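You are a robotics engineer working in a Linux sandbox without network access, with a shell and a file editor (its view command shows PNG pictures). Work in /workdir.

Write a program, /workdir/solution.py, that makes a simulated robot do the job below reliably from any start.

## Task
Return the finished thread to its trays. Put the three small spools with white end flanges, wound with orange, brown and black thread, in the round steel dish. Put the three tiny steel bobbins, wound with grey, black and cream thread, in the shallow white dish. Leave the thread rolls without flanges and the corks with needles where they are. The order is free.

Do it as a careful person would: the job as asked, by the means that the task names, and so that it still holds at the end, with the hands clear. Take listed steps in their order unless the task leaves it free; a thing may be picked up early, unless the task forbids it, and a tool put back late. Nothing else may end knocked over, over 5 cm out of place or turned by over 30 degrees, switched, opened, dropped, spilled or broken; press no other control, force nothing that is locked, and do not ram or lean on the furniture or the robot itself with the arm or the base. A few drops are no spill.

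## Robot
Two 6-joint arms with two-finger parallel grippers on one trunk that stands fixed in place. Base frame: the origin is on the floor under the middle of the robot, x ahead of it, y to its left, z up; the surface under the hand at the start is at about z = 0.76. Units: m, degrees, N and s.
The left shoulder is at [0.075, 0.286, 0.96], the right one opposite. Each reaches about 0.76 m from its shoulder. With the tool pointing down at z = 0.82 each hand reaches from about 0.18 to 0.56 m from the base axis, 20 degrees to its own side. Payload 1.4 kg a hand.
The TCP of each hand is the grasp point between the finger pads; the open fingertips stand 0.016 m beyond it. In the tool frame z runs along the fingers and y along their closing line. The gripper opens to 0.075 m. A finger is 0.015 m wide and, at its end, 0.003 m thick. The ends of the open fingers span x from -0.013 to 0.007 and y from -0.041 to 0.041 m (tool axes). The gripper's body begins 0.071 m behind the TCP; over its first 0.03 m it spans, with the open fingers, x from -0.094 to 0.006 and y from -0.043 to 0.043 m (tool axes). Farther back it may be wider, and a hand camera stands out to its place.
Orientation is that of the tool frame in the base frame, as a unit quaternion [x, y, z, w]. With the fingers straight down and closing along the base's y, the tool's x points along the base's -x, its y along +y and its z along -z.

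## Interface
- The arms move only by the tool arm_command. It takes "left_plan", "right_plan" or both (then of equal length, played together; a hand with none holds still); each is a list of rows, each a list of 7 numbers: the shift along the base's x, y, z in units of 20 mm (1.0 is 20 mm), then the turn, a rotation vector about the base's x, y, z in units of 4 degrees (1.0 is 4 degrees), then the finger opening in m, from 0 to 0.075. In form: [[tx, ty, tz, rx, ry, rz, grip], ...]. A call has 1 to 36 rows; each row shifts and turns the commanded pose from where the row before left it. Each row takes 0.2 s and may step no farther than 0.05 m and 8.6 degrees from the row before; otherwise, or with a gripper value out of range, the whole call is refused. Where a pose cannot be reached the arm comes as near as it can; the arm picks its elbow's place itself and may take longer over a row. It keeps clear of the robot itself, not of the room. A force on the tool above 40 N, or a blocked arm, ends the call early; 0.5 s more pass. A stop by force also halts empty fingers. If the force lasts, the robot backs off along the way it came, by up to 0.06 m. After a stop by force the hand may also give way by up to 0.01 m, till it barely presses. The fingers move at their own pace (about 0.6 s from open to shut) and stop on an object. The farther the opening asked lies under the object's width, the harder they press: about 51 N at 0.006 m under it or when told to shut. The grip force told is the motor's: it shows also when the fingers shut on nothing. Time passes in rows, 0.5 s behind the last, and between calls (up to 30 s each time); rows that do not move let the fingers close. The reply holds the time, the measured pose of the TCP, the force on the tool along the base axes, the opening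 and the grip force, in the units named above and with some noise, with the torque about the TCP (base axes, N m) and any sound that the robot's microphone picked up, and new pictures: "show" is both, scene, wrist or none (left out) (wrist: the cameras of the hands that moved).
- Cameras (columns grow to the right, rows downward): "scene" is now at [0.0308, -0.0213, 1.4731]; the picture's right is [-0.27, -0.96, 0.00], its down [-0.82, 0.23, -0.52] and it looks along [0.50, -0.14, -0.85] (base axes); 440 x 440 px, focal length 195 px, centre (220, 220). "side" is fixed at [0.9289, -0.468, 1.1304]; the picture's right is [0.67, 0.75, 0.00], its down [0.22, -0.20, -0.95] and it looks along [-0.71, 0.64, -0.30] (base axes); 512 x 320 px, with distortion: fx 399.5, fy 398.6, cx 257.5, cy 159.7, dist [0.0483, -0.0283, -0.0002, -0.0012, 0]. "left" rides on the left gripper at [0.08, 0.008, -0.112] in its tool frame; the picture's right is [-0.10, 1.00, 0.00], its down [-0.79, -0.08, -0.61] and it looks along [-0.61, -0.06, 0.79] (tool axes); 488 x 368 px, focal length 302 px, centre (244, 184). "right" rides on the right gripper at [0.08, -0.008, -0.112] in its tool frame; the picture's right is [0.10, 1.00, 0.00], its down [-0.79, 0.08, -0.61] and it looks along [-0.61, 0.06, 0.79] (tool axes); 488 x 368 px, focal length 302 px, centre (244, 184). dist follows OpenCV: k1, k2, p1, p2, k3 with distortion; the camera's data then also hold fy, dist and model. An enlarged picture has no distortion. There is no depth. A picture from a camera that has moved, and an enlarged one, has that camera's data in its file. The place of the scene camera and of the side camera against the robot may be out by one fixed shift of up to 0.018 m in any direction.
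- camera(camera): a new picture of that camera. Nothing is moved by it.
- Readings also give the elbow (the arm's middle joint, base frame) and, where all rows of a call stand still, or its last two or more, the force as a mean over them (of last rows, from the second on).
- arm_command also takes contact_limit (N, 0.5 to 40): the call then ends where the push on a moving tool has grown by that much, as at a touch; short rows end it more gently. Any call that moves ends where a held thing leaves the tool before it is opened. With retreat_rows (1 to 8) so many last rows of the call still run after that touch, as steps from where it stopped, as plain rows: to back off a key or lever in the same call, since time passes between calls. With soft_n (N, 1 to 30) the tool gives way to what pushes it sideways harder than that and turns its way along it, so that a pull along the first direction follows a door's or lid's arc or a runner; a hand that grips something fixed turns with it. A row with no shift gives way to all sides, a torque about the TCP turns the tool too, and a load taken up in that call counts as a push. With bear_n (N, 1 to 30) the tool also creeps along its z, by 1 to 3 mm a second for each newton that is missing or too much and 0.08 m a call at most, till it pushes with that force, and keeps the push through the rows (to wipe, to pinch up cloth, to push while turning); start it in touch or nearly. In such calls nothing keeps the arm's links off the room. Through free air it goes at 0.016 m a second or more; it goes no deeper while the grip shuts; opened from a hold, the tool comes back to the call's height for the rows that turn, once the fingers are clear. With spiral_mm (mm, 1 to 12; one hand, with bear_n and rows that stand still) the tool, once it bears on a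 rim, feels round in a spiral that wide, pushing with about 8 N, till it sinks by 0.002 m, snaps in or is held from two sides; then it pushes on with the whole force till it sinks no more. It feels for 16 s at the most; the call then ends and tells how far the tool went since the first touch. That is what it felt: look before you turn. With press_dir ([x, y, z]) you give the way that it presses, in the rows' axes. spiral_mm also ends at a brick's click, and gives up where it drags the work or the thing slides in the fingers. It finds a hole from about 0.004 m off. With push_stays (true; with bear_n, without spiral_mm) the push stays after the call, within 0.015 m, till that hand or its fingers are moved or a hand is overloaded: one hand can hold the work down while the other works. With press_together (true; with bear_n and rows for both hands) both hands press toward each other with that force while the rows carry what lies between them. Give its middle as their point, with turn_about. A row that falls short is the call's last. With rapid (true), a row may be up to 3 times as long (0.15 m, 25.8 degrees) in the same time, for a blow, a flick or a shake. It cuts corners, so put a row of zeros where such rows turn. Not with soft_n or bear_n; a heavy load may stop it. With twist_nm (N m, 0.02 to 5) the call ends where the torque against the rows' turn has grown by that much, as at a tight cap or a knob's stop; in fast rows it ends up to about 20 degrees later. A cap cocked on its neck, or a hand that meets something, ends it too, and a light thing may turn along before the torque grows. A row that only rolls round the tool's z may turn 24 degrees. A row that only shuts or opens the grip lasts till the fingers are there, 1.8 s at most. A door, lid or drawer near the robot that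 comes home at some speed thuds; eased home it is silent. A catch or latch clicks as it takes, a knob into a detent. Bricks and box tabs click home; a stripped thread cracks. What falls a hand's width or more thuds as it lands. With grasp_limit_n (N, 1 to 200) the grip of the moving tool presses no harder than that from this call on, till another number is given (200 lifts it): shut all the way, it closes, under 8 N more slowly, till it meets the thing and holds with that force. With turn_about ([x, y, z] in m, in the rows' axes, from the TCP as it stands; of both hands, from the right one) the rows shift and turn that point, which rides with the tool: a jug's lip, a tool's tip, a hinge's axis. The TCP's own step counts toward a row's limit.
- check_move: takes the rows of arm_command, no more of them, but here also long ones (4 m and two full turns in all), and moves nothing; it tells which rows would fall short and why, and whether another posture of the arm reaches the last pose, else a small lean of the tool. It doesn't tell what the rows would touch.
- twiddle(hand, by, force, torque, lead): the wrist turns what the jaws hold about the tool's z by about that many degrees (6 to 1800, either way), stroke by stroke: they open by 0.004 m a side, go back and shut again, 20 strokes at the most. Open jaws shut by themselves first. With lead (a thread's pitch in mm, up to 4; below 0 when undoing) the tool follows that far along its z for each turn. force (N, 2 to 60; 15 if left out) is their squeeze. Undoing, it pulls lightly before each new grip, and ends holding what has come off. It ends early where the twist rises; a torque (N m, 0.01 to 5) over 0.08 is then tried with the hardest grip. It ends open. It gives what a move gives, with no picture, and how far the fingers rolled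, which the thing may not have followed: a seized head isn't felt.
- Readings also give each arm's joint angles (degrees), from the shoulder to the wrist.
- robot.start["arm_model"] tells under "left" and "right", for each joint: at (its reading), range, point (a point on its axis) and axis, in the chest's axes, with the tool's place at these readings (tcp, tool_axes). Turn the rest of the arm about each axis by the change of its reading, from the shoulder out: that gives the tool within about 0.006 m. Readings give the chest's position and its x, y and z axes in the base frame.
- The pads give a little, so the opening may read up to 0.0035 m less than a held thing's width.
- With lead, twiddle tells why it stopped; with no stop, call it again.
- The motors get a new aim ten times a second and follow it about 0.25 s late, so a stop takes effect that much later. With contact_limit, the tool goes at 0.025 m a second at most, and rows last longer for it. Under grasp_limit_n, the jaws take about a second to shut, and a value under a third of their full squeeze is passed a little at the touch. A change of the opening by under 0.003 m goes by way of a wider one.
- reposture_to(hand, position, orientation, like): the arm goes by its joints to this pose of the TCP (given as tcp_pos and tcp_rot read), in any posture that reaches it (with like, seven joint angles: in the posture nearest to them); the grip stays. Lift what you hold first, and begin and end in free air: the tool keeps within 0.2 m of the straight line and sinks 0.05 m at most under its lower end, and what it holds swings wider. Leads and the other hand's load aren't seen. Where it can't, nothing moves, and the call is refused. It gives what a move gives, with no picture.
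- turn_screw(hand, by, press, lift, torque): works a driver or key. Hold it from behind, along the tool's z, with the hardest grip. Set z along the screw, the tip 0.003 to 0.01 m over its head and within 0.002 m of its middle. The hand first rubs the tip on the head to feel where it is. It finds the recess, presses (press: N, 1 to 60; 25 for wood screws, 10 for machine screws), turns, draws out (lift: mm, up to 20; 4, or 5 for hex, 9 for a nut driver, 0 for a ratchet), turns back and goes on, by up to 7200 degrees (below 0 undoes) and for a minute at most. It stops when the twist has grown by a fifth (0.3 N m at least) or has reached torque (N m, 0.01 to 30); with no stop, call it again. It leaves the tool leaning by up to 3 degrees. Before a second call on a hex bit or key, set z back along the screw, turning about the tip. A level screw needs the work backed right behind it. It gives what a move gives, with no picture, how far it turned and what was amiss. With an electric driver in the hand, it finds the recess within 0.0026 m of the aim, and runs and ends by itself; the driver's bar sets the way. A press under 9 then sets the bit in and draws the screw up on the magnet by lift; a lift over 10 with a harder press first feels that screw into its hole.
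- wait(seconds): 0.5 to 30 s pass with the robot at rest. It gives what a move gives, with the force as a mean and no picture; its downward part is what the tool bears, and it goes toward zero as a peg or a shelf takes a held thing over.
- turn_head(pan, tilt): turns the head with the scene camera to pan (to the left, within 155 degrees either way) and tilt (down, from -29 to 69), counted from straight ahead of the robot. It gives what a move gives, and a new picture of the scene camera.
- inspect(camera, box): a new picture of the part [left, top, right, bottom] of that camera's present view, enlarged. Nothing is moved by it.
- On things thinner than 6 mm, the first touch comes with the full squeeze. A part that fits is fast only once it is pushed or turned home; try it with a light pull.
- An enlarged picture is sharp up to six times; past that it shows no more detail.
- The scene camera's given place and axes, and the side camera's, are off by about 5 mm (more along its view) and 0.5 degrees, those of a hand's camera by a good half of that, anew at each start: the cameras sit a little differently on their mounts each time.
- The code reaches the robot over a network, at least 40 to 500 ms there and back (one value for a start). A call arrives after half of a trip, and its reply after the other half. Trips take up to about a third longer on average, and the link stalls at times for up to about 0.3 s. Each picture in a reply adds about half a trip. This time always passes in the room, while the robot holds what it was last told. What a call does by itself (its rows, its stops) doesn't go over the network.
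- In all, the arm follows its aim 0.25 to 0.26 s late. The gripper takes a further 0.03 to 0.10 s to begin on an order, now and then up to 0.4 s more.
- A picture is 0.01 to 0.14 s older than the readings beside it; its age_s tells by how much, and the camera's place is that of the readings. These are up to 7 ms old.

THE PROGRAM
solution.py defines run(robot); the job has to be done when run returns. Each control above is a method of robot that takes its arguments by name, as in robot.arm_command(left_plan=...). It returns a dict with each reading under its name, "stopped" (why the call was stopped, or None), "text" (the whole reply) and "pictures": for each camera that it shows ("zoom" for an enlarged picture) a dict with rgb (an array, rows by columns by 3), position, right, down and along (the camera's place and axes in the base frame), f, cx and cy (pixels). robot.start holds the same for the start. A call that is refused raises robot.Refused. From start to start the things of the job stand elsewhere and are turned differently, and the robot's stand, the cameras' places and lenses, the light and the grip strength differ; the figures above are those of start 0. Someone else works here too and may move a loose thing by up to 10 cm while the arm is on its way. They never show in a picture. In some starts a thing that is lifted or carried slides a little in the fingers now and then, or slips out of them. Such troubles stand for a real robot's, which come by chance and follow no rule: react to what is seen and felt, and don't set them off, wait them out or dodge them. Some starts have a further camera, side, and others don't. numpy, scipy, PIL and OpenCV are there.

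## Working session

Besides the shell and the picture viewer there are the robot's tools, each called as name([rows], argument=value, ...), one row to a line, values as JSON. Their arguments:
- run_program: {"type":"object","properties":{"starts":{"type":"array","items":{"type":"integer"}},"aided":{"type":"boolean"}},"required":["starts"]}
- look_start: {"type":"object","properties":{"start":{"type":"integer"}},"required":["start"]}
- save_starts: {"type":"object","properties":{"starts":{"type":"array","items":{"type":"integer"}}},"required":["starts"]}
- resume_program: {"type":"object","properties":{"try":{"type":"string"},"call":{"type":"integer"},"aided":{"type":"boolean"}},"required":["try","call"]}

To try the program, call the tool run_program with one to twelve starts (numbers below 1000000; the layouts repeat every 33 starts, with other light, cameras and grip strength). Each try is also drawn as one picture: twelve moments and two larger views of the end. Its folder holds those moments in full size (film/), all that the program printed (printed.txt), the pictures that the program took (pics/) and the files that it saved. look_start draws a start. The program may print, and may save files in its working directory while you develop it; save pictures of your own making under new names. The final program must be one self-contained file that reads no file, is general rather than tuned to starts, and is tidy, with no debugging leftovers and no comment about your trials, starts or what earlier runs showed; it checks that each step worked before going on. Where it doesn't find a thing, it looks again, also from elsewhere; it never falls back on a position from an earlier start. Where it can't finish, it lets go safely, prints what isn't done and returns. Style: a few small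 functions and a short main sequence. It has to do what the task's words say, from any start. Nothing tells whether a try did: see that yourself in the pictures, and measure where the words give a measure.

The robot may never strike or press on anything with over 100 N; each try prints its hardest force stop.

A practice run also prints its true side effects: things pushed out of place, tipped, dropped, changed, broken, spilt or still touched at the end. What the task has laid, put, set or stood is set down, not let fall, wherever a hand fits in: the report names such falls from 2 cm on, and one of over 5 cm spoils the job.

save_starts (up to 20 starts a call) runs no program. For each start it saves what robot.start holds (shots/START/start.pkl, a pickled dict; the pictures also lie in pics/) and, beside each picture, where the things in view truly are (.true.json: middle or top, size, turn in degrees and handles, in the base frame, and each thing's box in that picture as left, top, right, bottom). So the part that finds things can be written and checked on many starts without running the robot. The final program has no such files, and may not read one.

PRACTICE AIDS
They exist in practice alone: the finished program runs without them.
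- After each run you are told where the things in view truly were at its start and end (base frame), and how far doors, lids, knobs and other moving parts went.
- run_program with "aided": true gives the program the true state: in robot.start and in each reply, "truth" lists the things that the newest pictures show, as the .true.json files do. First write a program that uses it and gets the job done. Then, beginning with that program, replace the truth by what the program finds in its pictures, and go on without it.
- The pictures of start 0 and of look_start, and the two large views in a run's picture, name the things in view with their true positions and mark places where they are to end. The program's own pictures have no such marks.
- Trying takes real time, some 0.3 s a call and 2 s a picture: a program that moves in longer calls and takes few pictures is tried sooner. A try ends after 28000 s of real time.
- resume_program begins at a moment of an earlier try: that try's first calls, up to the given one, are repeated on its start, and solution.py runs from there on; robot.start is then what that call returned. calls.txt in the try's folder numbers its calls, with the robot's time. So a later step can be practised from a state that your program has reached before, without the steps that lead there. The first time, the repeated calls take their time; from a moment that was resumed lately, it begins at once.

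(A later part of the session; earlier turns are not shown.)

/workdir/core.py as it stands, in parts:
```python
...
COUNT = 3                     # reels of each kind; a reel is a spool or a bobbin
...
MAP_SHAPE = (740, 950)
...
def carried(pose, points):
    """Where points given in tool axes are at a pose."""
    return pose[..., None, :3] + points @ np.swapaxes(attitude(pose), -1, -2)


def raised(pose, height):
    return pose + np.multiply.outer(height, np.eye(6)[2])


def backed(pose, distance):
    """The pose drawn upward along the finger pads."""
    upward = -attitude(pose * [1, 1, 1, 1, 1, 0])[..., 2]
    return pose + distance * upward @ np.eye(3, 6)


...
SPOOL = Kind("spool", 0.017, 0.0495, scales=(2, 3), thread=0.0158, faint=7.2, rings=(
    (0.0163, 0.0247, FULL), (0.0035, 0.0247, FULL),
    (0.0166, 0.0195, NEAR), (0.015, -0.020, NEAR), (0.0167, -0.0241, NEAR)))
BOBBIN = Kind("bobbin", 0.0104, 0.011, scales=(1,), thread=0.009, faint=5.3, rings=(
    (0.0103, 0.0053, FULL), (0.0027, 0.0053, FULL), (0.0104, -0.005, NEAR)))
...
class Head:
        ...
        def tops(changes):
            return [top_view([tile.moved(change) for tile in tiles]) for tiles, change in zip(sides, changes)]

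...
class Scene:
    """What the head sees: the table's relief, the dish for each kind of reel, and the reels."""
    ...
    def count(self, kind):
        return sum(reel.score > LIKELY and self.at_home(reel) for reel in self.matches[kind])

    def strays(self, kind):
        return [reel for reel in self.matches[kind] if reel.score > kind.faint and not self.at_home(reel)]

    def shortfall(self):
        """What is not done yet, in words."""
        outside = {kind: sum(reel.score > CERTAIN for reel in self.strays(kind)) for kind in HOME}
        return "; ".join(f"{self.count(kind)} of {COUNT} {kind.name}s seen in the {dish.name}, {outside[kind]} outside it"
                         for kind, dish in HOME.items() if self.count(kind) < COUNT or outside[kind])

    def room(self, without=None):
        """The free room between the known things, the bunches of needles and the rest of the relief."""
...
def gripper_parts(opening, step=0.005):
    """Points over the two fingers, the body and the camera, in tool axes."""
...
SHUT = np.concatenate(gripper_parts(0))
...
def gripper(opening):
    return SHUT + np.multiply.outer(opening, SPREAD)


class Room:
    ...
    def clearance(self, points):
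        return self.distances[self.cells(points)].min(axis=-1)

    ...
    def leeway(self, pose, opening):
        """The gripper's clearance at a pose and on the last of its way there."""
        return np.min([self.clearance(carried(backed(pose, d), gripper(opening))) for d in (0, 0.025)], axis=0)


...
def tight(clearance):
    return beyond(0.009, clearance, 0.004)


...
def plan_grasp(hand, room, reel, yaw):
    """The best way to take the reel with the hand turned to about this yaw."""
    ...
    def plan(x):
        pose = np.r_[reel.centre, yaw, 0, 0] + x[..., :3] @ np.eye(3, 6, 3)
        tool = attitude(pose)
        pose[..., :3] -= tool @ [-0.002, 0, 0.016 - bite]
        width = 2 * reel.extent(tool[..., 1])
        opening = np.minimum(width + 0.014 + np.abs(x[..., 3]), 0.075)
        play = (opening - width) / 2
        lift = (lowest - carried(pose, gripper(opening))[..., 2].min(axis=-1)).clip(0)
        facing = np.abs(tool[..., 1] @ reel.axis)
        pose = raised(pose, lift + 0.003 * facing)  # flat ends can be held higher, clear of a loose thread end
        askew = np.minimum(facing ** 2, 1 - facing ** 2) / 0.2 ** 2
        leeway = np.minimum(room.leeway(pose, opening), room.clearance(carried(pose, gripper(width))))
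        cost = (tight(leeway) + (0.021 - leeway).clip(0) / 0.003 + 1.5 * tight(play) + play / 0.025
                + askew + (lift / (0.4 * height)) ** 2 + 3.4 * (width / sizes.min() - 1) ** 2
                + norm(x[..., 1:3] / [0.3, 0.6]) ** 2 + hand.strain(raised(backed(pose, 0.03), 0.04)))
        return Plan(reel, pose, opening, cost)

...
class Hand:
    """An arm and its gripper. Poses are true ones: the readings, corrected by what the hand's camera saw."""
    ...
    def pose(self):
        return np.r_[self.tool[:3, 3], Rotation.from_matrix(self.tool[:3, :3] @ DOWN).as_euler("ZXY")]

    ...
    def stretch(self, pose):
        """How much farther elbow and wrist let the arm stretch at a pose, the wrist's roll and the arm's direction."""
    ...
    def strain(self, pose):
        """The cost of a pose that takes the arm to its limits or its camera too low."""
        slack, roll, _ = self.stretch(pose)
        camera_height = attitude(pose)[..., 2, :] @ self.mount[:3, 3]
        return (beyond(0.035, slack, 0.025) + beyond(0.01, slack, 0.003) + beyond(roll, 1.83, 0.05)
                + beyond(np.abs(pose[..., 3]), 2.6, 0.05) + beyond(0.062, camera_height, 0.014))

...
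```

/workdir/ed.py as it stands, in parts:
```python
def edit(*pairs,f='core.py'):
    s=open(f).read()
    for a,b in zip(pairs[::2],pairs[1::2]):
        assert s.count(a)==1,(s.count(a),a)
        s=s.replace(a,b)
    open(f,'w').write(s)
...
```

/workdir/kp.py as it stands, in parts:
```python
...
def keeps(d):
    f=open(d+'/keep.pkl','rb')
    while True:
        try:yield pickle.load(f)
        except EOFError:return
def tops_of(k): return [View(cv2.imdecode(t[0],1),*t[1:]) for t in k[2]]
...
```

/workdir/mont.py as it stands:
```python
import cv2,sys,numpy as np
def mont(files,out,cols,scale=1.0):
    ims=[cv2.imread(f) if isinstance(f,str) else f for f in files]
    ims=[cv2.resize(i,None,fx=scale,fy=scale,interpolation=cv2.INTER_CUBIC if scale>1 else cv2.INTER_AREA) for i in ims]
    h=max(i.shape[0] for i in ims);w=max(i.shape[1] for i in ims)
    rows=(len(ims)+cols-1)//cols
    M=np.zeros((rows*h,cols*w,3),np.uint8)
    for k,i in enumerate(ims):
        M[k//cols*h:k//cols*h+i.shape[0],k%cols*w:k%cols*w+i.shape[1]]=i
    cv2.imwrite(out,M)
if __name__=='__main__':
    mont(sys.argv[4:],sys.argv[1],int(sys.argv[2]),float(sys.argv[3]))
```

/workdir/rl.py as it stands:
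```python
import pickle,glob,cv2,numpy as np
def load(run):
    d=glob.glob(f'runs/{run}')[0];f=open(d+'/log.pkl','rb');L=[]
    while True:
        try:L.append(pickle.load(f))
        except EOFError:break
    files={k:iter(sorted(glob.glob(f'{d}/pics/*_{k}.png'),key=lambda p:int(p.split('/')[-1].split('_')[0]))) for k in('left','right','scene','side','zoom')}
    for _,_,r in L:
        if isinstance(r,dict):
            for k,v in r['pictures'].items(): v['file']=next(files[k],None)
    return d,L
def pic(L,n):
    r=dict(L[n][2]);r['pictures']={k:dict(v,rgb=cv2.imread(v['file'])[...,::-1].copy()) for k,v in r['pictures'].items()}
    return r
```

```bash
cd /workdir && for r in runs/02[2-9]* runs/03[0-2]*; do echo == $r; cut -c1-330 $r/printed.txt | head -14; done; python3 - <<'E'
from kp import *
d,L=load('034_start780197')
for n in list(range(155,165))+list(range(198,207))+list(range(240,250)): print(n,L[n][2]['right_gripper_width'],L[n][2]['right_finger_force'],end=' | ')
E
```

```text
== runs/022_start262866
FAULT drop spool [505.3  82.   90.7  -7.3  -1.  -28.3]
Looking again: the fingers are empty
FAULT ghost [18.2 32.5  0. ]
Looking again: the bobbin is not where it was
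FAULT dish [-22.   18.3   0. ]
Not done: 1 of 3 bobbins seen in the white dish, 0 outside it
== runs/022_start326554
FAULT drop bobbin [389.4 -77.8  81.2 -63.4   0.3   1.5]
Looking again: the fingers are empty
FAULT dish [-33.5 -38.9   0. ]
Looking again: the white dish is not where it was
FAULT drop bobbin [440.3 -48.7 125.9  -0.2   0.3   0.9]
Looking again: the fingers are empty
FAULT ghost [ 57.1 -16.2   0. ]
Looking again: the bobbin is not where it was
Done: all spools and bobbins are in their dishes
== runs/022_start36445
FAULT drop spool [368.8  76.9  86.5 -95.3  -0.   -9.7]
Looking again: the fingers are empty
Looking again: the spool does not get down
FAULT ghost [-25.1 -21.1   0. ]
Looking again: the bobbin is not where it was
FAULT dish [-35.2  -0.3   0. ]
FAULT drop bobbin [459.  -31.9  83.  105.9  -2.1   1. ]
Looking again: the fingers are empty
Not done: 2 of 3 spools seen in the steel dish, 0 outside it; 2 of 3 bobbins seen in the white dish, 0 outside it
== runs/022_start387000
FAULT dish [-16.8  20.7   0. ]
FAULT drop spool [415.3  32.1  85.9  -0.8   3.3  -6.8]
Looking again: the fingers are empty
FAULT ghost [21.6  4.7  0. ]
Looking again: the spool is not where it was
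Looking again: the spool is not where it was
Done: all spools and bobbins are in their dishes
== runs/022_start463244
FAULT drop spool [476.1  15.7  92.  -15.2  -8.1 -21.8]
Looking again: the fingers are empty
FAULT dish [-17.4  13.5   0. ]
FAULT ghost [-40.   43.8   0. ]
Looking again: the bobbin is not where it was
Looking again: the bobbin clings to a finger
FAULT drop bobbin [356.  239.1 129.4  -0.2  -2.8  -2. ]
Looking again: the bobbin clings to a finger
Looking again: the fingers are empty
Looking again: the bobbin is not where it was
Looking again: the bobbin is not where it was
Looking again: something is in the fingers' way
Looking again: the bobbin is not where it was
Looking again: the bobbin is not where it was
== runs/022_start510206
FAULT drop spool [348.1  82.3  87.4  82.6  -1.8  -3.7]
Looking again: the fingers are empty
FAULT ghost [-37.1 -51.8   0. ]
Looking again: the spool is not where it was
FAULT dish [-54.8 -24.5   0. ]
Looking again: the white dish is not where it was
FAULT drop bobbin [396.5 309.8 130.1   0.1   0.9  -1.6]
Looking again: the fingers are empty
Looking again: something is in the fingers' way
Looking again: the bobbin is not where it was
Looking again: something is in the fingers' way
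Looking again: the bobbin is not where it was
Looking again: the fingers are empty
Looking again: the bobbin is not where it was
== runs/022_start745092
FAULT dish [-67.  -22.4   0. ]
Looking again: the steel dish is not where it was
FAULT drop spool [409.5  23.3  90.5  -2.2  -0.4 -15. ]
Looking again: the fingers are empty
FAULT ghost [32.7 -1.8  0. ]
Looking again: the bobbin is not where it was
Looking again: the right arm was stopped: stopped in row 2 (right hand): the force on the tool passed its limit at 40 N (the readings are from after the stop); the commanded pose is now the measured one
FAULT drop spool [402.2  38.   90.9 120.9  -6.3   1.5]
Looking again: the fingers are empty
FAULT sticky
Looking again: FAULT sticky
Done: all spools and bobbins are in their dishes
== runs/022_start918885
FAULT ghost [ -8.7 -22.7   0. ]
Looking again: the spool is not where it was
FAULT drop bobbin [470.2 -90.2  80.3 -73.2  -1.2   0. ]
Looking again: the fingers are empty
FAULT dish [-63.6  21.5   0. ]
Looking again: the white dish is not where it was
FAULT drop spool [416.6  -0.9  83.4  75.6   2.2   1.4]
Looking again: the fingers are empty
Done: all spools and bobbins are in their dishes
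== runs/023_start0
face pitch -1 cycles 70 odd 0 all last limit 4 w 11.4 jump 1.3
rim pitch -1 cycles 28 odd 1 turned last limit 4 w 11.1 jump 0.4
== runs/023_start12
rim pitch -11 cycles 70 odd 1 all last limit 4 w 20.4 jump 0.4
face pitch -20 cycles 25 odd 0 drift last limit 8 w 11.2 jump 0.1
== runs/023_start18
face pitch -12 cycles 70 odd 0 all last limit 4 w 11.4 jump 0.6
rim pitch -9 cycles 70 odd 0 all last limit 4 w 20.2 jump 0.2
== runs/023_start19
rim pitch -2 cycles 70 odd 3 all last limit 4 w 20.2 jump 0.7
face pitch -23 cycles 16 odd 0 turned last limit 4 w 11.1 jump 0.2
== runs/023_start28
face pitch -9 cycles 70 odd 0 all last limit 4 w 11.3 jump 0.8
rim pitch -4 cycles 40 odd 0 lost {'name': 'bobbin', 'centre': [0.397, -0.158, 0.767], 'size': [0.021, 0.021, 0.011], 'yaw': 8.0, 'tilt': 169, 'foot_top_z': [0.759, 0.776]} last limit 4 w 20.5 jump 1.5
== runs/023_start4
face pitch -12 cycles 70 odd 0 all last limit 4 w 11.2 jump 1.1
rim pitch -20 cycles 70 odd 0 all last limit 4 w 20.1 jump 2.3
== runs/023_start7
face pitch -7 cycles 16 odd 0 turned last limit 4 w 11.4 jump 3.1
rim pitch -13 cycles 70 odd 2 all last limit 4 w 20.4 jump 0.1
== runs/023_start9
rim pitch -18 cycles 62 odd 1 drift last limit 4 w 20.1 jump 1.9
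face something is in the fingers' way
== runs/024_start463244
[0, 0, 0, 0, 0, 0, 0.029] 8 0.0289 0.1 [0.4416, -0.0922, 0.778] [([0.441, -0.104, 0.77], -75.0, 90)] None
[0, 0, 0, 0, 0, 0, 0] 8 0.0113 5.2 [0.4424, -0.0932, 0.778] [([0.441, -0.106, 0.771], -150.0, 88)] None
== runs/025_start463244
[0 0 0] 0 8 -> 0.009 6.0 [0.4511, -0.0959, 0.7898] [0.4, 0.2, 1.5] [([0.446, -0.11, 0.781], -8.0, 140)] None
[0. 0. 0.] 0.03 8 -> 0.03 0.1 [0.4497, -0.0948, 0.788] [0.3, 0.0, 2.3] [([0.435, -0.112, 0.779], -8.0, 141)] None
[0 0 0] 0 20 -> 0.0082 37.5 [0.4465, -0.0916, 0.7831] [-1.6, 1.7, 0.7] [([0.441, -0.106, 0.774], -8.0, 141)] None
[0. 0. 0.] 0.03 8 -> 0.0296 0.1 [0.4464, -0.0917, 0.783] [-0.5, 1.4, 0.7] [([0.431, -0.109, 0.774], -8.0, 141)] None
[0 0 0] 0 20 -> 0.0082 37.9 [0.4462, -0.0917, 0.7829] [-0.3, 0.8, 1.3] [([0.441, -0.106, 0.774], -8.0, 141)] None
[0. 0. 0.] 0.03 8 -> 0.0296 0.0 [0.4461, -0.0918, 0.7828] [-0.3, 0.8, 1.2] [([0.431, -0.109, 0.773], -8.0, 141)] None
[0 0 0] 0 20 -> 0.0083 37.2 [0.4445, -0.0935, 0.783] [-1.4, 1.0, 0.1] [([0.439, -0.108, 0.774], -8.0, 141)] None
[0 0 0] 0 200 -> 0.0083 37.4 [0.4444, -0.0935, 0.7829] [-1.8, 1.5, 0.0] [([0.439, -0.108, 0.774], -8.0, 141)] None
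[0. 0. 0.] 0.03 8 -> 0.0294 0.1 [0.4444, -0.0934, 0.7829] [0.1, 0.1, 0.1] [([0.429, -0.111, 0.773], -8.0, 141)] None
== runs/026_start463244
[0. 0. 0.] 0.03 8 -> 0.03 0.0 [0.4503, -0.0952, 0.7885] [-0.3, 1.0, 1.0] [([0.435, -0.112, 0.779], -8.0, 140)] None
[ 0. 80. 10.] 0.03 8 -> 0.03 0.1 [0.4409, -0.0135, 0.7821] [5.4, -4.5, -2.2] [([0.424, -0.031, 0.773], -9.0, 143)] None
[  0.   0. -35.] 0.03 8 -> 0.0301 0.3 [0.4442, -0.0171, 0.7782] [-2.1, 1.5, 8.9] [([0.428, -0.035, 0.771], -8.0, 141)] None
[32.  0.  0.] 0.03 8 -> 0.0302 1.4 [0.4663, -0.0244, 0.7775] [-7.9, 3.7, 8.1] [([0.448, -0.044, 0.771], -8.0, 140)] None
[-32.   0.   0.] 0.03 8 -> 0.0296 0.0 [0.4652, -0.028, 0.7781] [4.7, -2.3, 5.2] [([0.451, -0.045, 0.771], -7.0, 136)] None
[-32.   0.   0.] 0.03 8 -> 0.0296 0.1 [0.4409, -0.0292, 0.7782] [5.9, -3.0, 3.0] [([0.428, -0.047, 0.771], -6.0, 135)] None
[32.  0.  0.] 0.03 8 -> 0.0298 0.0 [0.4462, -0.0277, 0.7778] [-5.5, 2.9, 6.6] [([0.429, -0.047, 0.771], -8.0, 138)] None
[ 0. 32.  0.] 0.03 8 -> 0.0298 0.3 [0.4521, -0.0138, 0.7767] [5.4, -7.6, 2.2] [([0.434, -0.035, 0.771], -8.0, 135)] None
[  0. -32.   0.] 0.03 8 -> 0.0298 0.3 [0.4504, -0.0174, 0.7777] [-6.3, 6.8, 7.7] [([0.435, -0.034, 0.771], -8.0, 139)] None
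[  0. -32.   0.] 0.03 8 -> 0.0297 0.0 [0.4544, -0.0421, 0.7788] [-3.8, 5.7, 7.1] [([0.441, -0.058, 0.771], -7.0, 140)] None
[ 0. 32.  0.] 0.03 8 -> 0.0298 0.1 [0.4575, -0.0372, 0.7779] [3.1, -4.3, 4.1] [([0.441, -0.058, 0.771], -7.0, 136)] None
[ 0.  0. 50.] 0.03 8 -> 0.0298 0.1 [0.4349, -0.0127, 0.7926] [0.2, -0.6, -3.4] [([0.417, -0.031, 0.783], -9.0, 143)] None
[0 0 0] 0 8 -> 0.0088 33.9 [0.4388, -0.0136, 0.7964] [3.5, -2.7, 0.8] [([0.432, -0.029, 0.787], -9.0, 143)] None
== runs/027_start463244
[ 0. 80. 16.] 0.0 8 -> 0.009 5.8 [0.4404, -0.0123, 0.788] [4.4, -3.9, -3.6] [([0.433, -0.027, 0.779], -9.0, 143)] None
[0. 0. 0.] 0 200 -> 0.0086 54.4 [0.4397, -0.0127, 0.7873] [0.1, -0.4, 0.8] [([0.433, -0.027, 0.779], -9.0, 143)] None
[0. 0. 0.] 0 200 -> 0.0086 54.2 [0.4396, -0.0128, 0.7873] [0.1, 1.0, -0.3] [([0.433, -0.027, 0.779], -9.0, 143)] None
[0. 0. 0.] 0 200 -> 0.0086 54.1 [0.4396, -0.0128, 0.7873] [-0.5, 0.9, -0.9] [([0.433, -0.027, 0.779], -9.0, 143)] None
[0. 0. 0.] 0 200 -> 0.0086 54.3 [0.4397, -0.0128, 0.7873] [0.1, 0.2, 0.1] [([0.433, -0.027, 0.779], -9.0, 143)] None
[0. 0. 0.] 0 8 -> 0.0091 7.3 [0.4418, -0.0132, 0.7884] [2.7, -3.7, -0.8] [([0.435, -0.028, 0.78], -9.0, 142)] None
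[0. 0. 0.] 0 3 -> 0.0092 5.5 [0.443, -0.0135, 0.7897] [2.9, -2.6, -1.3] [([0.437, -0.028, 0.781], -8.0, 142)] None
[0. 0. 0.] 0 200 -> 0.0083 53.8 [0.4413, -0.0127, 0.7887] [1.8, -1.3, -1.5] [([0.436, -0.027, 0.78], -9.0, 142)] None
[0. 0. 0.] 0.03 8 -> 0.0306 0.0 [0.4413, -0.0124, 0.7887] [1.3, -1.7, -1.5] [([0.425, -0.03, 0.78], -9.0, 143)] None
[  0.   0. -70.] 0.03 8 -> 0.0305 1.0 [0.4456, -0.0172, 0.777] [-8.4, 9.0, 20.8] [([0.43, -0.034, 0.771], -8.0, 140)] None
[0. 0. 0.] 0.03 8 -> 0.0304 1.3 [0.4609, -0.0285, 0.7765] [0.4, 3.6, 15.4] [([0.445, -0.047, 0.771], -7.0, 136)] None
[0. 0. 0.] 0.03 8 -> 0.0304 0.2 [0.4612, -0.0319, 0.7765] [-6.4, 6.7, 15.7] [([0.446, -0.05, 0.771], -7.0, 135)] None
[0. 0. 0.] 0.03 8 -> 0.0305 0.2 [0.4682, -0.0174, 0.7769] [-6.7, 10.8, 18.8] [([0.455, -0.034, 0.771], -7.0, 136)] None
[0. 0. 0.] 0.03 8 -> 0.0302 0.1 [0.482, -0.0534, 0.7762] [3.2, -3.6, 7.9] [([0.466, -0.075, 0.771], -6.0, 129)] None
== runs/028_start463244
(0, 8)
[[ 0.   0.   0.1  0.   0.6  0.3  0.9  0.   0.   0.   0.   0. ]
 [25.8  0.  24.4 28.7  0.1  0.   0.  31.   0.   0.1  0.   0. ]
 [26.2  0.  24.2 28.6  0.   0.1  0.  31.7  0.1  0.   0.   0.1]
 [ 8.6  0.5  0.5  0.1  0.5  0.3  0.1  0.2  0.4  0.   0.3  0.1]]
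(0.01, 8)
[[10.1 10.1  9.8 10.  14.6  9.9 10.1  9.8  9.8 10.4  8.1 11.1]
 [ 0.1  0.1  0.1  0.1  0.1  0.   0.   0.   0.2  0.   0.   0. ]
 [ 0.   0.1  0.1  0.1  0.1  0.   0.1  0.   0.1  0.2  0.   0. ]
 [ 0.4  0.4  0.6  0.2  0.8  0.1  0.2  0.1  0.3  0.4  0.2  0.2]]
(0.01, 200)
[[10.1 10.3  9.9  9.8 10.4 10.1 10.2  9.7 10.2 10.1  9.7  9.4]
 [ 0.   0.1  0.1  0.   0.   0.1  0.1  0.1  0.1  0.   0.1  0.1]
 [ 0.1  0.   0.   0.   0.   0.1  0.   0.   0.1  0.1  0.1  0. ]
== runs/029_start463244
0.01 8 10.4/0/20.4
[0. 0. 0.] 0.03 8 -> 0.0303 0.0 [0.4472, -0.0947, 0.7897] [-2.2, 1.9, 1.8] [([0.468, -0.118, 0.769], 49.0, 157)] None
== runs/030_start463244
[0. 0. 6.] 0.029 8 -> 0.0289 0.0 [0.4417, -0.0924, 0.7828] [2.2, -1.9, -0.6] [([0.441, -0.104, 0.77], -75.0, 90)] None
0 8 11.2/6/3.5 11.2/5/0.8
[ 0.  0. -1.] 0.029 8 -> 0.0291 0.2 [0.4402, -0.0916, 0.7805] [-0.5, 0.9, -0.7] [([0.44, -0.105, 0.77], -74.0, 90)] None
0 8 10.9/6/1.7 10.8/24/0.2
[ 0.  0. -1.] 0.029 8 -> 0.0291 0.0 [0.4425, -0.0934, 0.7816] [2.1, -1.4, 1.2] [([0.441, -0.105, 0.77], -74.0, 90)] None
0 8 11.0/6/0.6 11.1/6/0.2
[ 0.  0. -1.] 0.029 8 -> 0.0291 0.0 [0.4427, -0.093, 0.7814] [1.2, -0.6, -0.2] [([0.441, -0.105, 0.77], -74.0, 90)] None
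0 8 11.1/5/0.2 11.1/12/0.2
[ 0.  0. -1.] 0.029 8 -> 0.0291 0.0 [0.4419, -0.093, 0.7803] [0.3, 1.1, 0.0] [([0.441, -0.105, 0.77], -74.0, 90)] None
0 8 11.1/6/0.0 10.8/24/0.0
[ 0.  0. -1.] 0.029 8 -> 0.029 0.0 [0.4423, -0.0938, 0.7802] [3.3, -2.4, 1.7] [([0.441, -0.106, 0.771], -74.0, 90)] None
0 8 11.3/11/3.1 11.7/6/1.2
[ 0.  0. -1.] 0.029 8 -> 0.0288 0.2 [0.4422, -0.0936, 0.7791] [0.4, -1.2, 1.6] [([0.441, -0.111, 0.77], 101.0, 90)] None
0 8 10.7/11/2.2 11.5/6/0.1
== runs/031_start463244
[0. 0. 0.] 0.029 8 -> 0.0289 0.0 [0.4425, -0.093, 0.7766] [-1.7, 2.5, 0.6] [([0.441, -0.104, 0.77], 86.0, 90)] None
0 8 11.2/19/0.5 11.1/26/1.1 11.2/10/1.9 11.1/25/1.0
[0. 0. 0.] 0.029 8 -> 0.0291 0.0 [0.4427, -0.0924, 0.7778] [-0.4, 0.0, -0.3] [([0.44, -0.106, 0.77], -66.0, 90)] None
== runs/032_start463244
[('thread end', [0.448, -0.053, 0.76]), ('thread end', [0.464, -0.054, 0.76])]
[  0.   0. -12.] 0.029 8 -> 0.0289 0.0 [0.4452, -0.0954, 0.7768] [-1.2, 1.2, 1.4] [([0.441, -0.104, 0.77], -75.0, 90)] None
[  0.   0. -12.] 0.029 8 -> 0.0289 0.7 [0.445, -0.0955, 0.7761] [-0.5, 0.2, 6.7] [([0.441, -0.104, 0.77], -75.0, 90)] None
[  0.   0. -12.] 0.029 8 -> 0.0291 0.8 [0.4446, -0.0959, 0.7756] [-3.7, 3.0, 10.8] [([0.441, -0.104, 0.77], -75.0, 90)] None
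155 0.02 7.6 | 156 0.02 7.0 | 157 0.02 7.4 | 158 0.02 7.0 | 159 0.02 7.0 | 160 0.02 7.5 | 161 0.02 7.3 | 162 0.02 7.0 | 163 0.02 7.1 | 164 0.0293 0.2 | 198 0.011 24.9 | 199 0.011 25.2 | 200 0.011 25.1 | 201 0.011 25.2 | 202 0.011 25.4 | 203 0.011 25.1 | 204 0.011 25.1 | 205 0.011 24.6 | 206 0.0201 0.0 | 240 0.0113 26.5 | 241 0.0113 26.4 | 242 0.0113 26.0 | 243 0.0113 27.1 | 244 0.0113 26.4 | 245 0.0113 26.4 | 246 0.0113 26.0 | 247 0.0113 26.8 | 248 0.0113 26.4 | 249 0.0198 0.0 | 
```

```bash
cd /workdir && cat > solution.py <<'E'
import time,os
def run(robot):
    def rep(r): print(r['time_s'],r['right_gripper_width'],r['right_finger_force'],r['right_tcp_pos'],[(t['name'][:6],t['centre'],t.get('yaw'),t.get('tilt')) for t in r['truth'] if t['name'] in('bobbin','thread end') and t['centre'][1]>0 and t['centre']!=[0.583, 0.106, 0.774]])
    for lim in (8,8,8,7,7,8,4):
        rep(robot.arm_command(right_plan=[[0]*7],grasp_limit_n=lim,show='wrist'))
    robot.inspect(camera='right',box=[200,100,300,180])
    if 'side' in robot.start['pictures']: print('side')
    rep(robot.arm_command(right_plan=[[0]*6+[0.02]]*3,grasp_limit_n=4,show='both'))
E
grep -h GRASP runs/0{19,20,21,33,34}*/dev.txt | sed 's/.*cost //' | sort -n | tail -12 | tr '\n' ' '
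```

```text
7.5 7.6 7.6 8.1 8.4 8.5 8.6 8.8 8.9 9.4 9.8 87.7 
```

resume_program(try="034_start780197", call=205, aided=true)

```text
start 780197: the program ran to its end; ended at 550 s after 9 calls; force stops 0; side effects: none; picture: runs/041_start780197/film.png
truly, at the start (base frame, m): thread spool middle [0.382, -0.003, 0.777], turned -96.0 degrees; bobbin dish middle [0.455, 0.13, 0.781], turned -90.0 degrees; thread spool middle [0.526, 0.002, 0.777], turned -94.0 degrees; thread spool middle [0.461, -0.003, 0.777], turned -96.0 degrees; bobbin middle [0.527, -0.106, 0.77], turned -86.0 degrees; button dish middle [0.59, 0.11, 0.772], turned -90.0 degrees; bobbin middle [0.491, -0.104, 0.77], turned -75.0 degrees; bobbin middle [0.451, -0.064, 0.766], turned -164.0 degrees; sewing needle middle [0.346, -0.111, 0.787], turned 56.0 degrees; sewing needle middle [0.341, -0.102, 0.785], turned 57.0 degrees; sewing needle middle [0.344, -0.116, 0.781], turned 56.0 degrees; sewing needle middle [0.339, -0.121, 0.779], turned 57.0 degrees; sewing needle middle [0.345, -0.108, 0.78], turned 56.0 degrees; printed needle cork middle [0.295, -0.111, 0.775], turned 64.0 degrees; sewing needle middle [0.344, -0.098, 0.777], turned 57.0 degrees; sewing needle middle [0.339, -0.112, 0.774], turned 57.0 degrees
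truly, at the end (base frame, m): thread spool middle [0.418, 0.111, 0.791], turned -152.0 degrees; bobbin dish middle [0.455, 0.13, 0.781], turned -90.0 degrees; thread spool middle [0.456, 0.163, 0.791], turned -138.0 degrees; thread spool middle [0.472, 0.103, 0.791], turned -124.0 degrees; bobbin middle [0.527, -0.106, 0.77], turned -86.0 degrees; button dish middle [0.59, 0.11, 0.772], turned -90.0 degrees; bobbin middle [0.61, 0.09, 0.78], turned -87.0 degrees; bobbin middle [0.583, 0.106, 0.774], turned -180.0 degrees; thread end middle [0.6, 0.073, 0.772]; wrapped thread roll middle [0.707, 0.052, 0.789], turned -90.0 degrees; bag lining middle [0.384, 0.416, 0.775], its own corners [[0.277, 0.535, 0.774], [0.282, 0.303, 0.774], [0.475, 0.302, 0.776], [0.47, 0.535, 0.776]], 100% lying open; wrapped thread roll middle [0.61, -0.047, 0.79], turned -90.0 degrees; felt-covered pressing board middle [0.38, 0.42, 0.767], turned -90.0 degrees; waxed thread roll middle [0.685, -0.096, 0.787], turned -90.0 degrees; wrapped thread roll middle [0.803, 0.058, 0.791], turned -90.0 degrees; zip tape middle [0.584, -0.141, 0.761], turned to 0.0 degrees (shut 0.0, open 100.0)
truly, parts that move: zip tape turns from 0 (shut) to 100 (open) degrees: 0 at the start, 0 to 0 on the way, 0 at the end
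542.2 0.011 25.1 [0.5885, 0.0988, 0.8132] [('bobbin', [0.601, 0.092, 0.789], -139.0, 49), ('thread', [0.591, 0.068, 0.773], None, None)]
543.3 0.011 25.1 [0.5885, 0.0988, 0.8132] [('bobbin', [0.601, 0.092, 0.789], -139.0, 49), ('thread', [0.591, 0.068, 0.773], None, None)]
544.3 0.011 25.1 [0.5885, 0.0988, 0.8132] [('bobbin', [0.601, 0.092, 0.789], -139.0, 49), ('thread', [0.591, 0.068, 0.773], None, None)]
545.4 0.011 24.8 [0.5885, 0.0988, 0.8132] [('bobbin', [0.601, 0.092, 0.789], -139.0, 49), ('thread', [0.591, 0.068, 0.773], None, None)]
546.4 0.011 24.7 [0.5886, 0.0988, 0.8132] [('bobbin', [0.601, 0.092, 0.789], -139.0, 49), ('thread', [0.591, 0.068, 0.773], None, None)]
547.4 0.011 25.0 [0.5886, 0.0988, 0.8132] [('bobbin', [0.601, 0.092, 0.789], -139.0, 49), ('thread', [0.591, 0.068, 0.773], None, None)]
548.4 0.011 25.0 [0.5886, 0.0988, 0.8133] [('bobbin', [0.601, 0.092, 0.789], -139.0, 49), ('thread', [0.591, 0.068, 0.773], None, None)]
550.2 0.0199 0.0 [0.5884, 0.0991, 0.8133] [('bobbin', [0.61, 0.09, 0.78], -87.0, 70), ('thread', [0.6, 0.073, 0.772], None, None)]
```

```bash
cd /workdir && cat runs/028*/printed.txt | tail -22; tail -22 runs/028*/solution.py; ls runs/041*/pics | tail -8; grep -n "limit" runs/023_start0/solution.py
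```

```text
 [ 8.6  0.5  0.5  0.1  0.5  0.3  0.1  0.2  0.4  0.   0.3  0.1]]
(0.01, 8)
[[10.1 10.1  9.8 10.  14.6  9.9 10.1  9.8  9.8 10.4  8.1 11.1]
 [ 0.1  0.1  0.1  0.1  0.1  0.   0.   0.   0.2  0.   0.   0. ]
 [ 0.   0.1  0.1  0.1  0.1  0.   0.1  0.   0.1  0.2  0.   0. ]
 [ 0.4  0.4  0.6  0.2  0.8  0.1  0.2  0.1  0.3  0.4  0.2  0.2]]
(0.01, 200)
[[10.1 10.3  9.9  9.8 10.4 10.1 10.2  9.7 10.2 10.1  9.7  9.4]
 [ 0.   0.1  0.1  0.   0.   0.1  0.1  0.1  0.1  0.   0.1  0.1]
 [ 0.1  0.   0.   0.   0.   0.1  0.   0.   0.1  0.1  0.1  0. ]
 [ 0.1  0.1  0.1  0.2  0.3  0.2  0.1  0.1  0.1  0.1  0.2  0.1]]
(0.009, 4)
[[7.9 7.9 9.9 8.2 8.9 8.3 9.7 7.9 8.2 8.  9.5 8.1]
 [0.2 0.  0.  0.  0.  0.  0.1 0.2 0.1 0.  0.1 0. ]
 [0.  0.1 0.1 0.1 0.  0.1 0.1 0.1 0.1 0.1 0.1 0. ]
 [0.2 0.2 0.1 0.4 0.2 0.2 0.  0.1 0.3 0.2 0.1 0.1]]
(0, 2)
[[ 0.   0.1  0.   0.4  0.1  0.3  0.   0.   0.2  0.   0.1  0.2]
 [ 0.1  0.1  0.1  0.1  0.   0.   0.1  0.  31.7  0.  41.7  2.6]
 [ 0.   0.2  0.1  0.1  0.   0.2  0.   0.2 32.1  0.  41.5  2.5]
 [ 0.2  0.7  0.1  0.4  0.2  0.1  0.1  0.2  0.1  0.1  0.2  0.1]]
[0. 0. 0.] 0.03 8 -> 0.0298 0.0 [0.4419, -0.0929, 0.7791] [-1.8, 1.9, -0.3] [([0.505, -0.119, 0.767], -5.0, 9)] None
import numpy as np
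def run(robot):
    def go(rows, lim=8, show='wrist'):
        r = robot.arm_command(left_plan=np.float64(rows).tolist(), grasp_limit_n=lim, show=show)
        print(np.round(np.sum(rows, axis=0)[:3] * 20), rows[-1][6], lim, '->', r['left_gripper_width'], r['left_finger_force'], r['left_tcp_pos'], r['left_force'], [(t['centre'], t['yaw'], t['tilt']) for t in r['truth'] if t['name'] == 'bobbin' and t['centre'] != [0.372, -0.1, 0.766] and t['centre'][1] < 0.05], r['stopped'])
        return r
    z = lambda g, n=3: [[0] * 6 + [g]] * n
    np.set_printoptions(precision=1, suppress=True, linewidth=200)
    res = {}
    for i in range(12):
        for g, lim in ((0, 8), (0.010, 8), (0.010, 200), (0.009, 4), (0, 2)):
            a = robot.arm_command(left_plan=z(0.022, 1), grasp_limit_n=8)
            r = robot.arm_command(left_plan=z(g), grasp_limit_n=lim)
            s = robot.arm_command(left_plan=z(g), grasp_limit_n=lim)
            res.setdefault((g, lim), []).append((r['left_gripper_width'] * 1e3, r['left_finger_force'], s['left_finger_force'], np.linalg.norm(np.subtract(s['left_tcp_pos'], a['left_tcp_pos'])) * 1e3))
    for k, v in res.items(): print(k); print(np.array(v).T)
    go(z(0.03))
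247_right.json
247_right.png
248_zoom.json
248_zoom.png
249_right.json
249_right.png
249_scene.json
249_scene.png
646:def beyond(value, limit, scale):
647:    return (np.maximum(value - limit, 0) / scale) ** 2
808:        """The cost of a pose that takes the arm to its limits or its camera too low."""
822:        self.reading = self.robot.arm_command(**plan, grasp_limit_n=8, **options)
1070:            limit = (8, 4)[i % 2]; before = hand.pose
1071:            hand.reading = r = robot.arm_command(right_plan=[[0] * 7] * 3, grasp_limit_n=limit)
1073:            hand.reading = robot.arm_command(right_plan=[[0] * 6 + [wide]] * 2, grasp_limit_n=8, show='wrist'); hand.opening = wide
1076:            print(mode, limit, '%.0f' % np.degrees(pitch), '%.1f' % (w * 1e3), f, '%.1f' % (norm(jump) * 1e3), u and (*u['centre'], u['yaw'], u['tilt']), file=out, flush=True)
1086:        print(mode, 'pitch %.0f' % np.degrees(pitch), 'cycles', i + 1, 'odd', odd, why, 'last limit', limit, 'w %.1f jump %.1f' % (w * 1e3, norm(jump) * 1e3))
```

```bash
cd /workdir && ls runs/023_start0; sed -n 1035,1095p runs/023_start0/solution.py; cat runs/023_start*/*.txt | grep -E '^(face|rim) [48] ' | python3 -c "
import sys,collections,numpy as np
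D=collections.defaultdict(list)
for l in sys.stdin:
    p=l.split();D[p[0],p[1]].append([float(x) for x in p[3:6]])
for k,v in D.items():
    v=np.array(v);print(k,len(v),'force',np.percentile(v[:,1],[5,25,50,75,90,100]),'jump',np.percentile(v[:,2],[50,90,100]))
"; python3 - <<'E'
import cv2
a=cv2.imread('/workdir/runs/041_start780197/pics/248_zoom.png');cv2.imwrite('/workdir/v/a.png',cv2.resize((255*(a/255)**.6).astype('uint8'),None,fx=1.5,fy=1.5))
E
```

```text
calls.txt
film
film.png
grips.txt
pics
printed.txt
solution.py
                break
        except (Trouble, robot.Refused) as trouble:
            print(f"Looking again: {trouble}")
    for hand in hands:
        stand_clear(hand, scene)
    shortfall = scene.shortfall() if scene else "the dishes were not found"
    print(f"Not done: {shortfall}" if shortfall else "Done: all spools and bobbins are in their dishes")


def run(robot):
    import traceback
    rng = np.random.default_rng(int(robot.start['pictures']['scene']['rgb'].sum()))
    head, hands = Head(robot), [Hand(robot, side) for side in ("left", "right")]
    first = [t for t in robot.start['truth'] if t['name'] == 'bobbin']
    scene = look_around(head, hands, [])
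    reels = sorted([r for r in scene.reels if r.kind == BOBBIN and abs(r.axis[2]) < .3], key=lambda r: -r.score)[:2]
    hand, out = hands[1], open('grips.txt', 'w')
    def pose_for(centre, heading, mode, pitch):
        pose = np.r_[centre, heading - (mode == 'face') * np.pi / 2, 0, pitch]
        pose[:3] -= attitude(pose) @ [-0.002, 0, 0.016 - 0.0044]
        return pose
    for reel, mode in zip(reels, rng.permutation(['rim', 'face'])):
      try:
        t = min(first, key=lambda t: norm(t['centre'] - reel.centre)); shift = reel.centre - t['centre']; shift[2] = 0.0004
        pitch = rng.uniform(-0.45, 0.0)
        heading = np.radians((t['yaw'] + 180) % 180 - 90)
        pose = pose_for(reel.centre, heading, mode, pitch); near = backed(pose, 0.03)
        wide = hand.opening = 0.038 if mode == 'rim' else 0.028
        hand.travel(scene.room(reel), raised(near, 0.04))
        for height in (0.04, 0.01):
            hand.move(raised(near, height)); hand.aim_at(scene, reel)
        hand.shift(backed(pose, 0.023), 0.0015); hand.aim_at(scene, reel)
        hand.shift(backed(pose, 0.022), 0.002); hand.lower(pose)
        why, odd = 'all', 0
        for i in range(70):
            limit = (8, 4)[i % 2]; before = hand.pose
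            hand.reading = r = robot.arm_command(right_plan=[[0] * 7] * 3, grasp_limit_n=limit)
            w, f, jump = hand.width, r['right_finger_force'], (hand.pose - before)[:3]
            hand.reading = robot.arm_command(right_plan=[[0] * 6 + [wide]] * 2, grasp_limit_n=8, show='wrist'); hand.opening = wide
            seen = [u for u in hand.reading['truth'] if u['name'] == 'bobbin']
            u = min(seen, key=lambda u: norm(np.subtract(u['centre'], t['centre']))) if seen else None
            print(mode, limit, '%.0f' % np.degrees(pitch), '%.1f' % (w * 1e3), f, '%.1f' % (norm(jump) * 1e3), u and (*u['centre'], u['yaw'], u['tilt']), file=out, flush=True)
            odd += abs(w - (0.0205 if mode == 'rim' else 0.0111)) > 0.001
            if not u or norm(np.subtract(u['centre'], t['centre'])) > 0.012 or abs(u['tilt'] - 90) > 15 or u['centre'][2] > 0.773: why = 'lost %s' % u; break
            turn = np.radians((u['yaw'] - t['yaw'] + 90) % 180 - 90); heading += turn; t = u
            if abs(turn) > 0.5: why = 'turned'; break
            centre = t['centre'] + shift
            if norm(centre - reel.centre) > 0.02: why = 'drift'; break
            goal = pose_for(centre, heading, mode, pitch)
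            goal[:4] += rng.normal(0, [0.0015, 0.0015, 0.001, 0.04]) + np.clip(0.2 * (pose - goal)[:4], [-.002, -.002, 0, -.05], [.002, .002, 0, .05])
            hand.move(goal, step=0.008)
        print(mode, 'pitch %.0f' % np.degrees(pitch), 'cycles', i + 1, 'odd', odd, why, 'last limit', limit, 'w %.1f jump %.1f' % (w * 1e3, norm(jump) * 1e3))
        hand.shift(raised(hand.pose, 0.06), tries=1)
      except Trouble as e: print(mode, e); hand.shift(raised(hand.pose, 0.04), tries=1)
      except Exception: print(traceback.format_exc())
('face', '8') 169 force [ 5.14  6.1   9.9  10.7  24.54 29.  ] jump [1.   1.82 3.1 ]
('face', '4') 168 force [ 4.1   5.3   5.8   6.3  10.81 26.  ] jump [1.  2.3 3.9]
('rim', '8') 240 force [ 5.3    6.2    6.9    9.525 10.5   15.5  ] jump [0.7 2.  3.6]
('rim', '4') 240 force [4.49 5.4  6.1  6.6  6.9  8.6 ] jump [0.75 2.   4.5 ]
```

View /workdir/v/a.png

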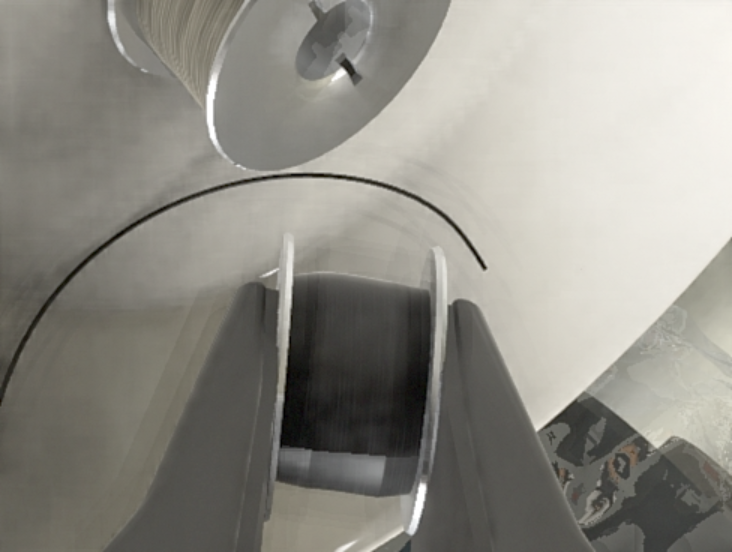

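```bash
cd /workdir && cat > t90.py <<'E'
from kp import *
d,L=load('034_start780197')
S=[k for k in keeps(d) if k[0]=='scene']
k=[k for k in S if k[1]==270][0]
sc=Scene(tops_of(k),tops_of(S[0])[0],{SPOOL:3,BOBBIN:3})
class R: pass
r=R();r.start=pic(L,0)
hands=[Hand(r,s) for s in('left','right')]
hands[0].offset=np.array([-3.7,-4,4.5])/1e3;hands[0].skew=Rotation.from_rotvec([.5,-2.6,.1],degrees=True)
reel=sc.strays(BOBBIN)[0];room=sc.room(reel);h=hands[0]
for yaw in np.radians(range(-180,180,30)):
    g=plan_grasp(h,room,reel,yaw)
    parts=[room.clearance(carried(g.pose,p))*1e3 for p in gripper_parts(g.opening)]
    print(round(np.degrees(yaw)),g.pose[:3]*1e3,np.degrees(g.pose[3:]),'%.1f'%g.cost,'lee %.1f'%(room.leeway(g.pose,g.opening)*1e3),np.array(parts),'strain %.1f'%h.strain(raised(backed(g.pose,.03),.04)),'slack %.1f'%(h.stretch(g.pose)[0]*1e3))
rel=cv2.resize(np.uint8(np.clip(room.relief/.06*255,0,255)),MAP_SHAPE[::-1])
mont([sc.tops[0].rgb[...,::-1].copy(),cv2.applyColorMap(rel,cv2.COLORMAP_JET)],'v/a.png',2,.9)
E
python3 t90.py
```

```text
-180 [641.  254.3 786.5] [-116.7   10.3   36.8] 90.5 lee -20.0 [ -6.6 -20.   -4.3 101. ] strain 0.9 slack 10.8
-150 [641.  254.4 786.2] [-117.5   10.    36.8] 89.4 lee -20.0 [ -6.1 -20.   -6.5 101. ] strain 0.8 slack 12.3
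-120 [641.2 254.2 785.7] [-117.3    8.9   37. ] 88.6 lee -20.0 [ -8.1 -20.   -8.5 101. ] strain 1.9 slack 8.2
-90 [640.9 254.4 786.4] [-117.6   10.4   36.8] 90.1 lee -20.0 [ -9.  -20.   -6.5 101. ] strain 0.7 slack 13.6
-60 [641.  254.1 787.9] [-117.4    9.4   38. ] 89.1 lee -18.0 [ -8.1 -18.   -8.5 101. ] strain 1.0 slack 10.6
-30 [638.2 250.3 781.4] [ 47.    3.9 -51.5] 118.5 lee -21.7 [-20.   15.   58.  -21.7] strain 16.5 slack 18.3
0 [639.8 250.7 783.4] [ 67.  -14.  -39.4] 95.2 lee -20.0 [-20.    3.   85.6  22.4] strain 5.5 slack 13.9
30 [639.9 250.7 783.3] [ 67.  -13.8 -39.5] 95.1 lee -20.0 [-20.    3.   85.6  22.4] strain 5.6 slack 13.4
60 [639.9 250.7 783.3] [ 67.  -13.8 -39.5] 95.0 lee -20.0 [-20.    3.   84.   22.4] strain 5.7 slack 12.9
90 [639.9 250.7 783.3] [ 67.2 -13.8 -39.3] 95.1 lee -20.0 [-20.    3.   84.   24.2] strain 5.8 slack 12.4
120 [639.9 250.7 783.2] [ 67.2 -13.6 -39.6] 95.2 lee -20.0 [-20.    3.   84.   24.2] strain 6.1 slack 12.2
150 [639.7 252.5 784.9] [ 66.3 -15.8 -30.1] 99.6 lee -22.0 [-22.  -3.  90.  38.] strain 1.5 slack 14.9
```

View /workdir/v/a.png

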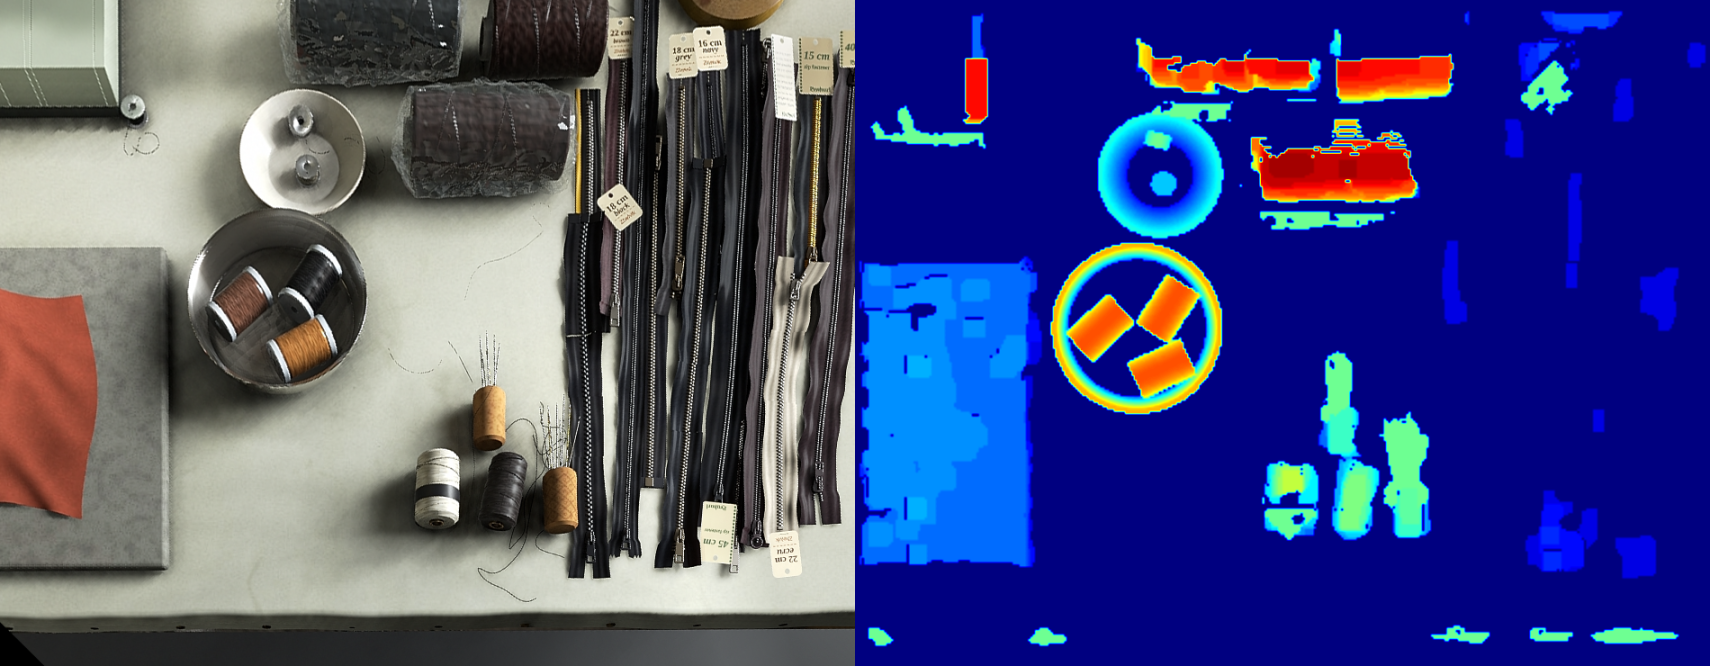

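```bash
cd /workdir && cat ed.py && python3 - <<'E'
from ed import *
edit('''        cost = (tight(leeway) + (0.021 - leeway).clip(0) / 0.003 + 1.5 * tight(play) + play / 0.025
''','''        behind = room.clearance(carried(pose, gripper(opening)[..., SHUT[:, 2] < -0.03, :]))
        cost = (tight(leeway) + (0.021 - leeway).clip(0) / 0.003 + 2 * tight(behind) + 1.5 * tight(play) + play / 0.025
''','''        return "; ".join(f"{self.count(kind)} of {COUNT} {kind.name}s seen in the {dish.name}, {outside[kind]} outside it"
''','''        return "; ".join(f"{self.count(kind)} of {COUNT} {kind.name}s in the {dish.name}, {outside[kind]} outside it"
''')
E
python3 t90.py
```

```text
def edit(*pairs,f='core.py'):
    s=open(f).read()
    for a,b in zip(pairs[::2],pairs[1::2]):
        assert s.count(a)==1,(s.count(a),a)
        s=s.replace(a,b)
    open(f,'w').write(s)
def between(a,b,new,f='core.py'):
    s=open(f).read();assert s.count(a)==1,(s.count(a),a);i=s.index(a);j=s.index(b,i+1) if b else len(s)
    open(f,'w').write(s[:i]+new+s[j:])
-180 [641.8 256.5 783.4] [-119.    10.    26.5] 95.7 lee -24.0 [  5.  -24.   18.6 101. ] strain 1.5 slack 11.8
-150 [641.7 256.5 783.5] [-119.    10.3   26.7] 95.7 lee -24.0 [  5.  -24.   18.6 101. ] strain 1.2 slack 12.8
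-120 [641.8 256.5 783.6] [-119.    10.3   26.2] 95.8 lee -24.0 [  5.  -24.   18.6 101. ] strain 1.3 slack 12.5
-90 [641.7 256.5 783.4] [-119.1   10.2   26.5] 95.7 lee -24.0 [  5.  -24.   18.6 101. ] strain 1.3 slack 12.5
-60 [641.7 256.4 783.6] [-118.7   10.3   26.8] 95.9 lee -24.0 [  5.  -24.   17.8 101. ] strain 1.2 slack 12.2
-30 [638.  258.  790.9] [-88.1  35.8  11.7] 140.3 lee -24.0 [-21.  -24.   26.  166.5] strain 0.0 slack 48.4
0 [639.9 250.6 783.2] [ 67.1 -13.4 -39.7] 95.4 lee -20.0 [-20.    3.   84.   24.2] strain 6.5 slack 11.5
30 [639.9 250.7 783.1] [ 66.8 -13.4 -39.5] 94.9 lee -20.0 [-20.    3.   84.   22.4] strain 6.1 slack 12.0
60 [639.9 250.7 783.3] [ 67.  -13.8 -39.5] 95.0 lee -20.0 [-20.    3.   84.   22.4] strain 5.7 slack 12.9
90 [639.8 250.8 783.6] [ 67.1 -14.5 -39.2] 95.5 lee -20.0 [-20.   3.  84.  23.] strain 5.2 slack 15.4
120 [639.9 250.7 783.2] [ 67.2 -13.6 -39.6] 95.2 lee -20.0 [-20.    3.   84.   24.2] strain 6.1 slack 12.2
150 [639.6 253.  785.2] [ 65.4 -16.9 -28. ] 99.5 lee -22.0 [-22.   -9.   89.4  45. ] strain 1.0 slack 17.9
```

```bash
cd /workdir && cp core.py core_v18.py && cat core.py harness.py > solution.py && awk 'length>120' core.py
```

```text
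(no output)
```

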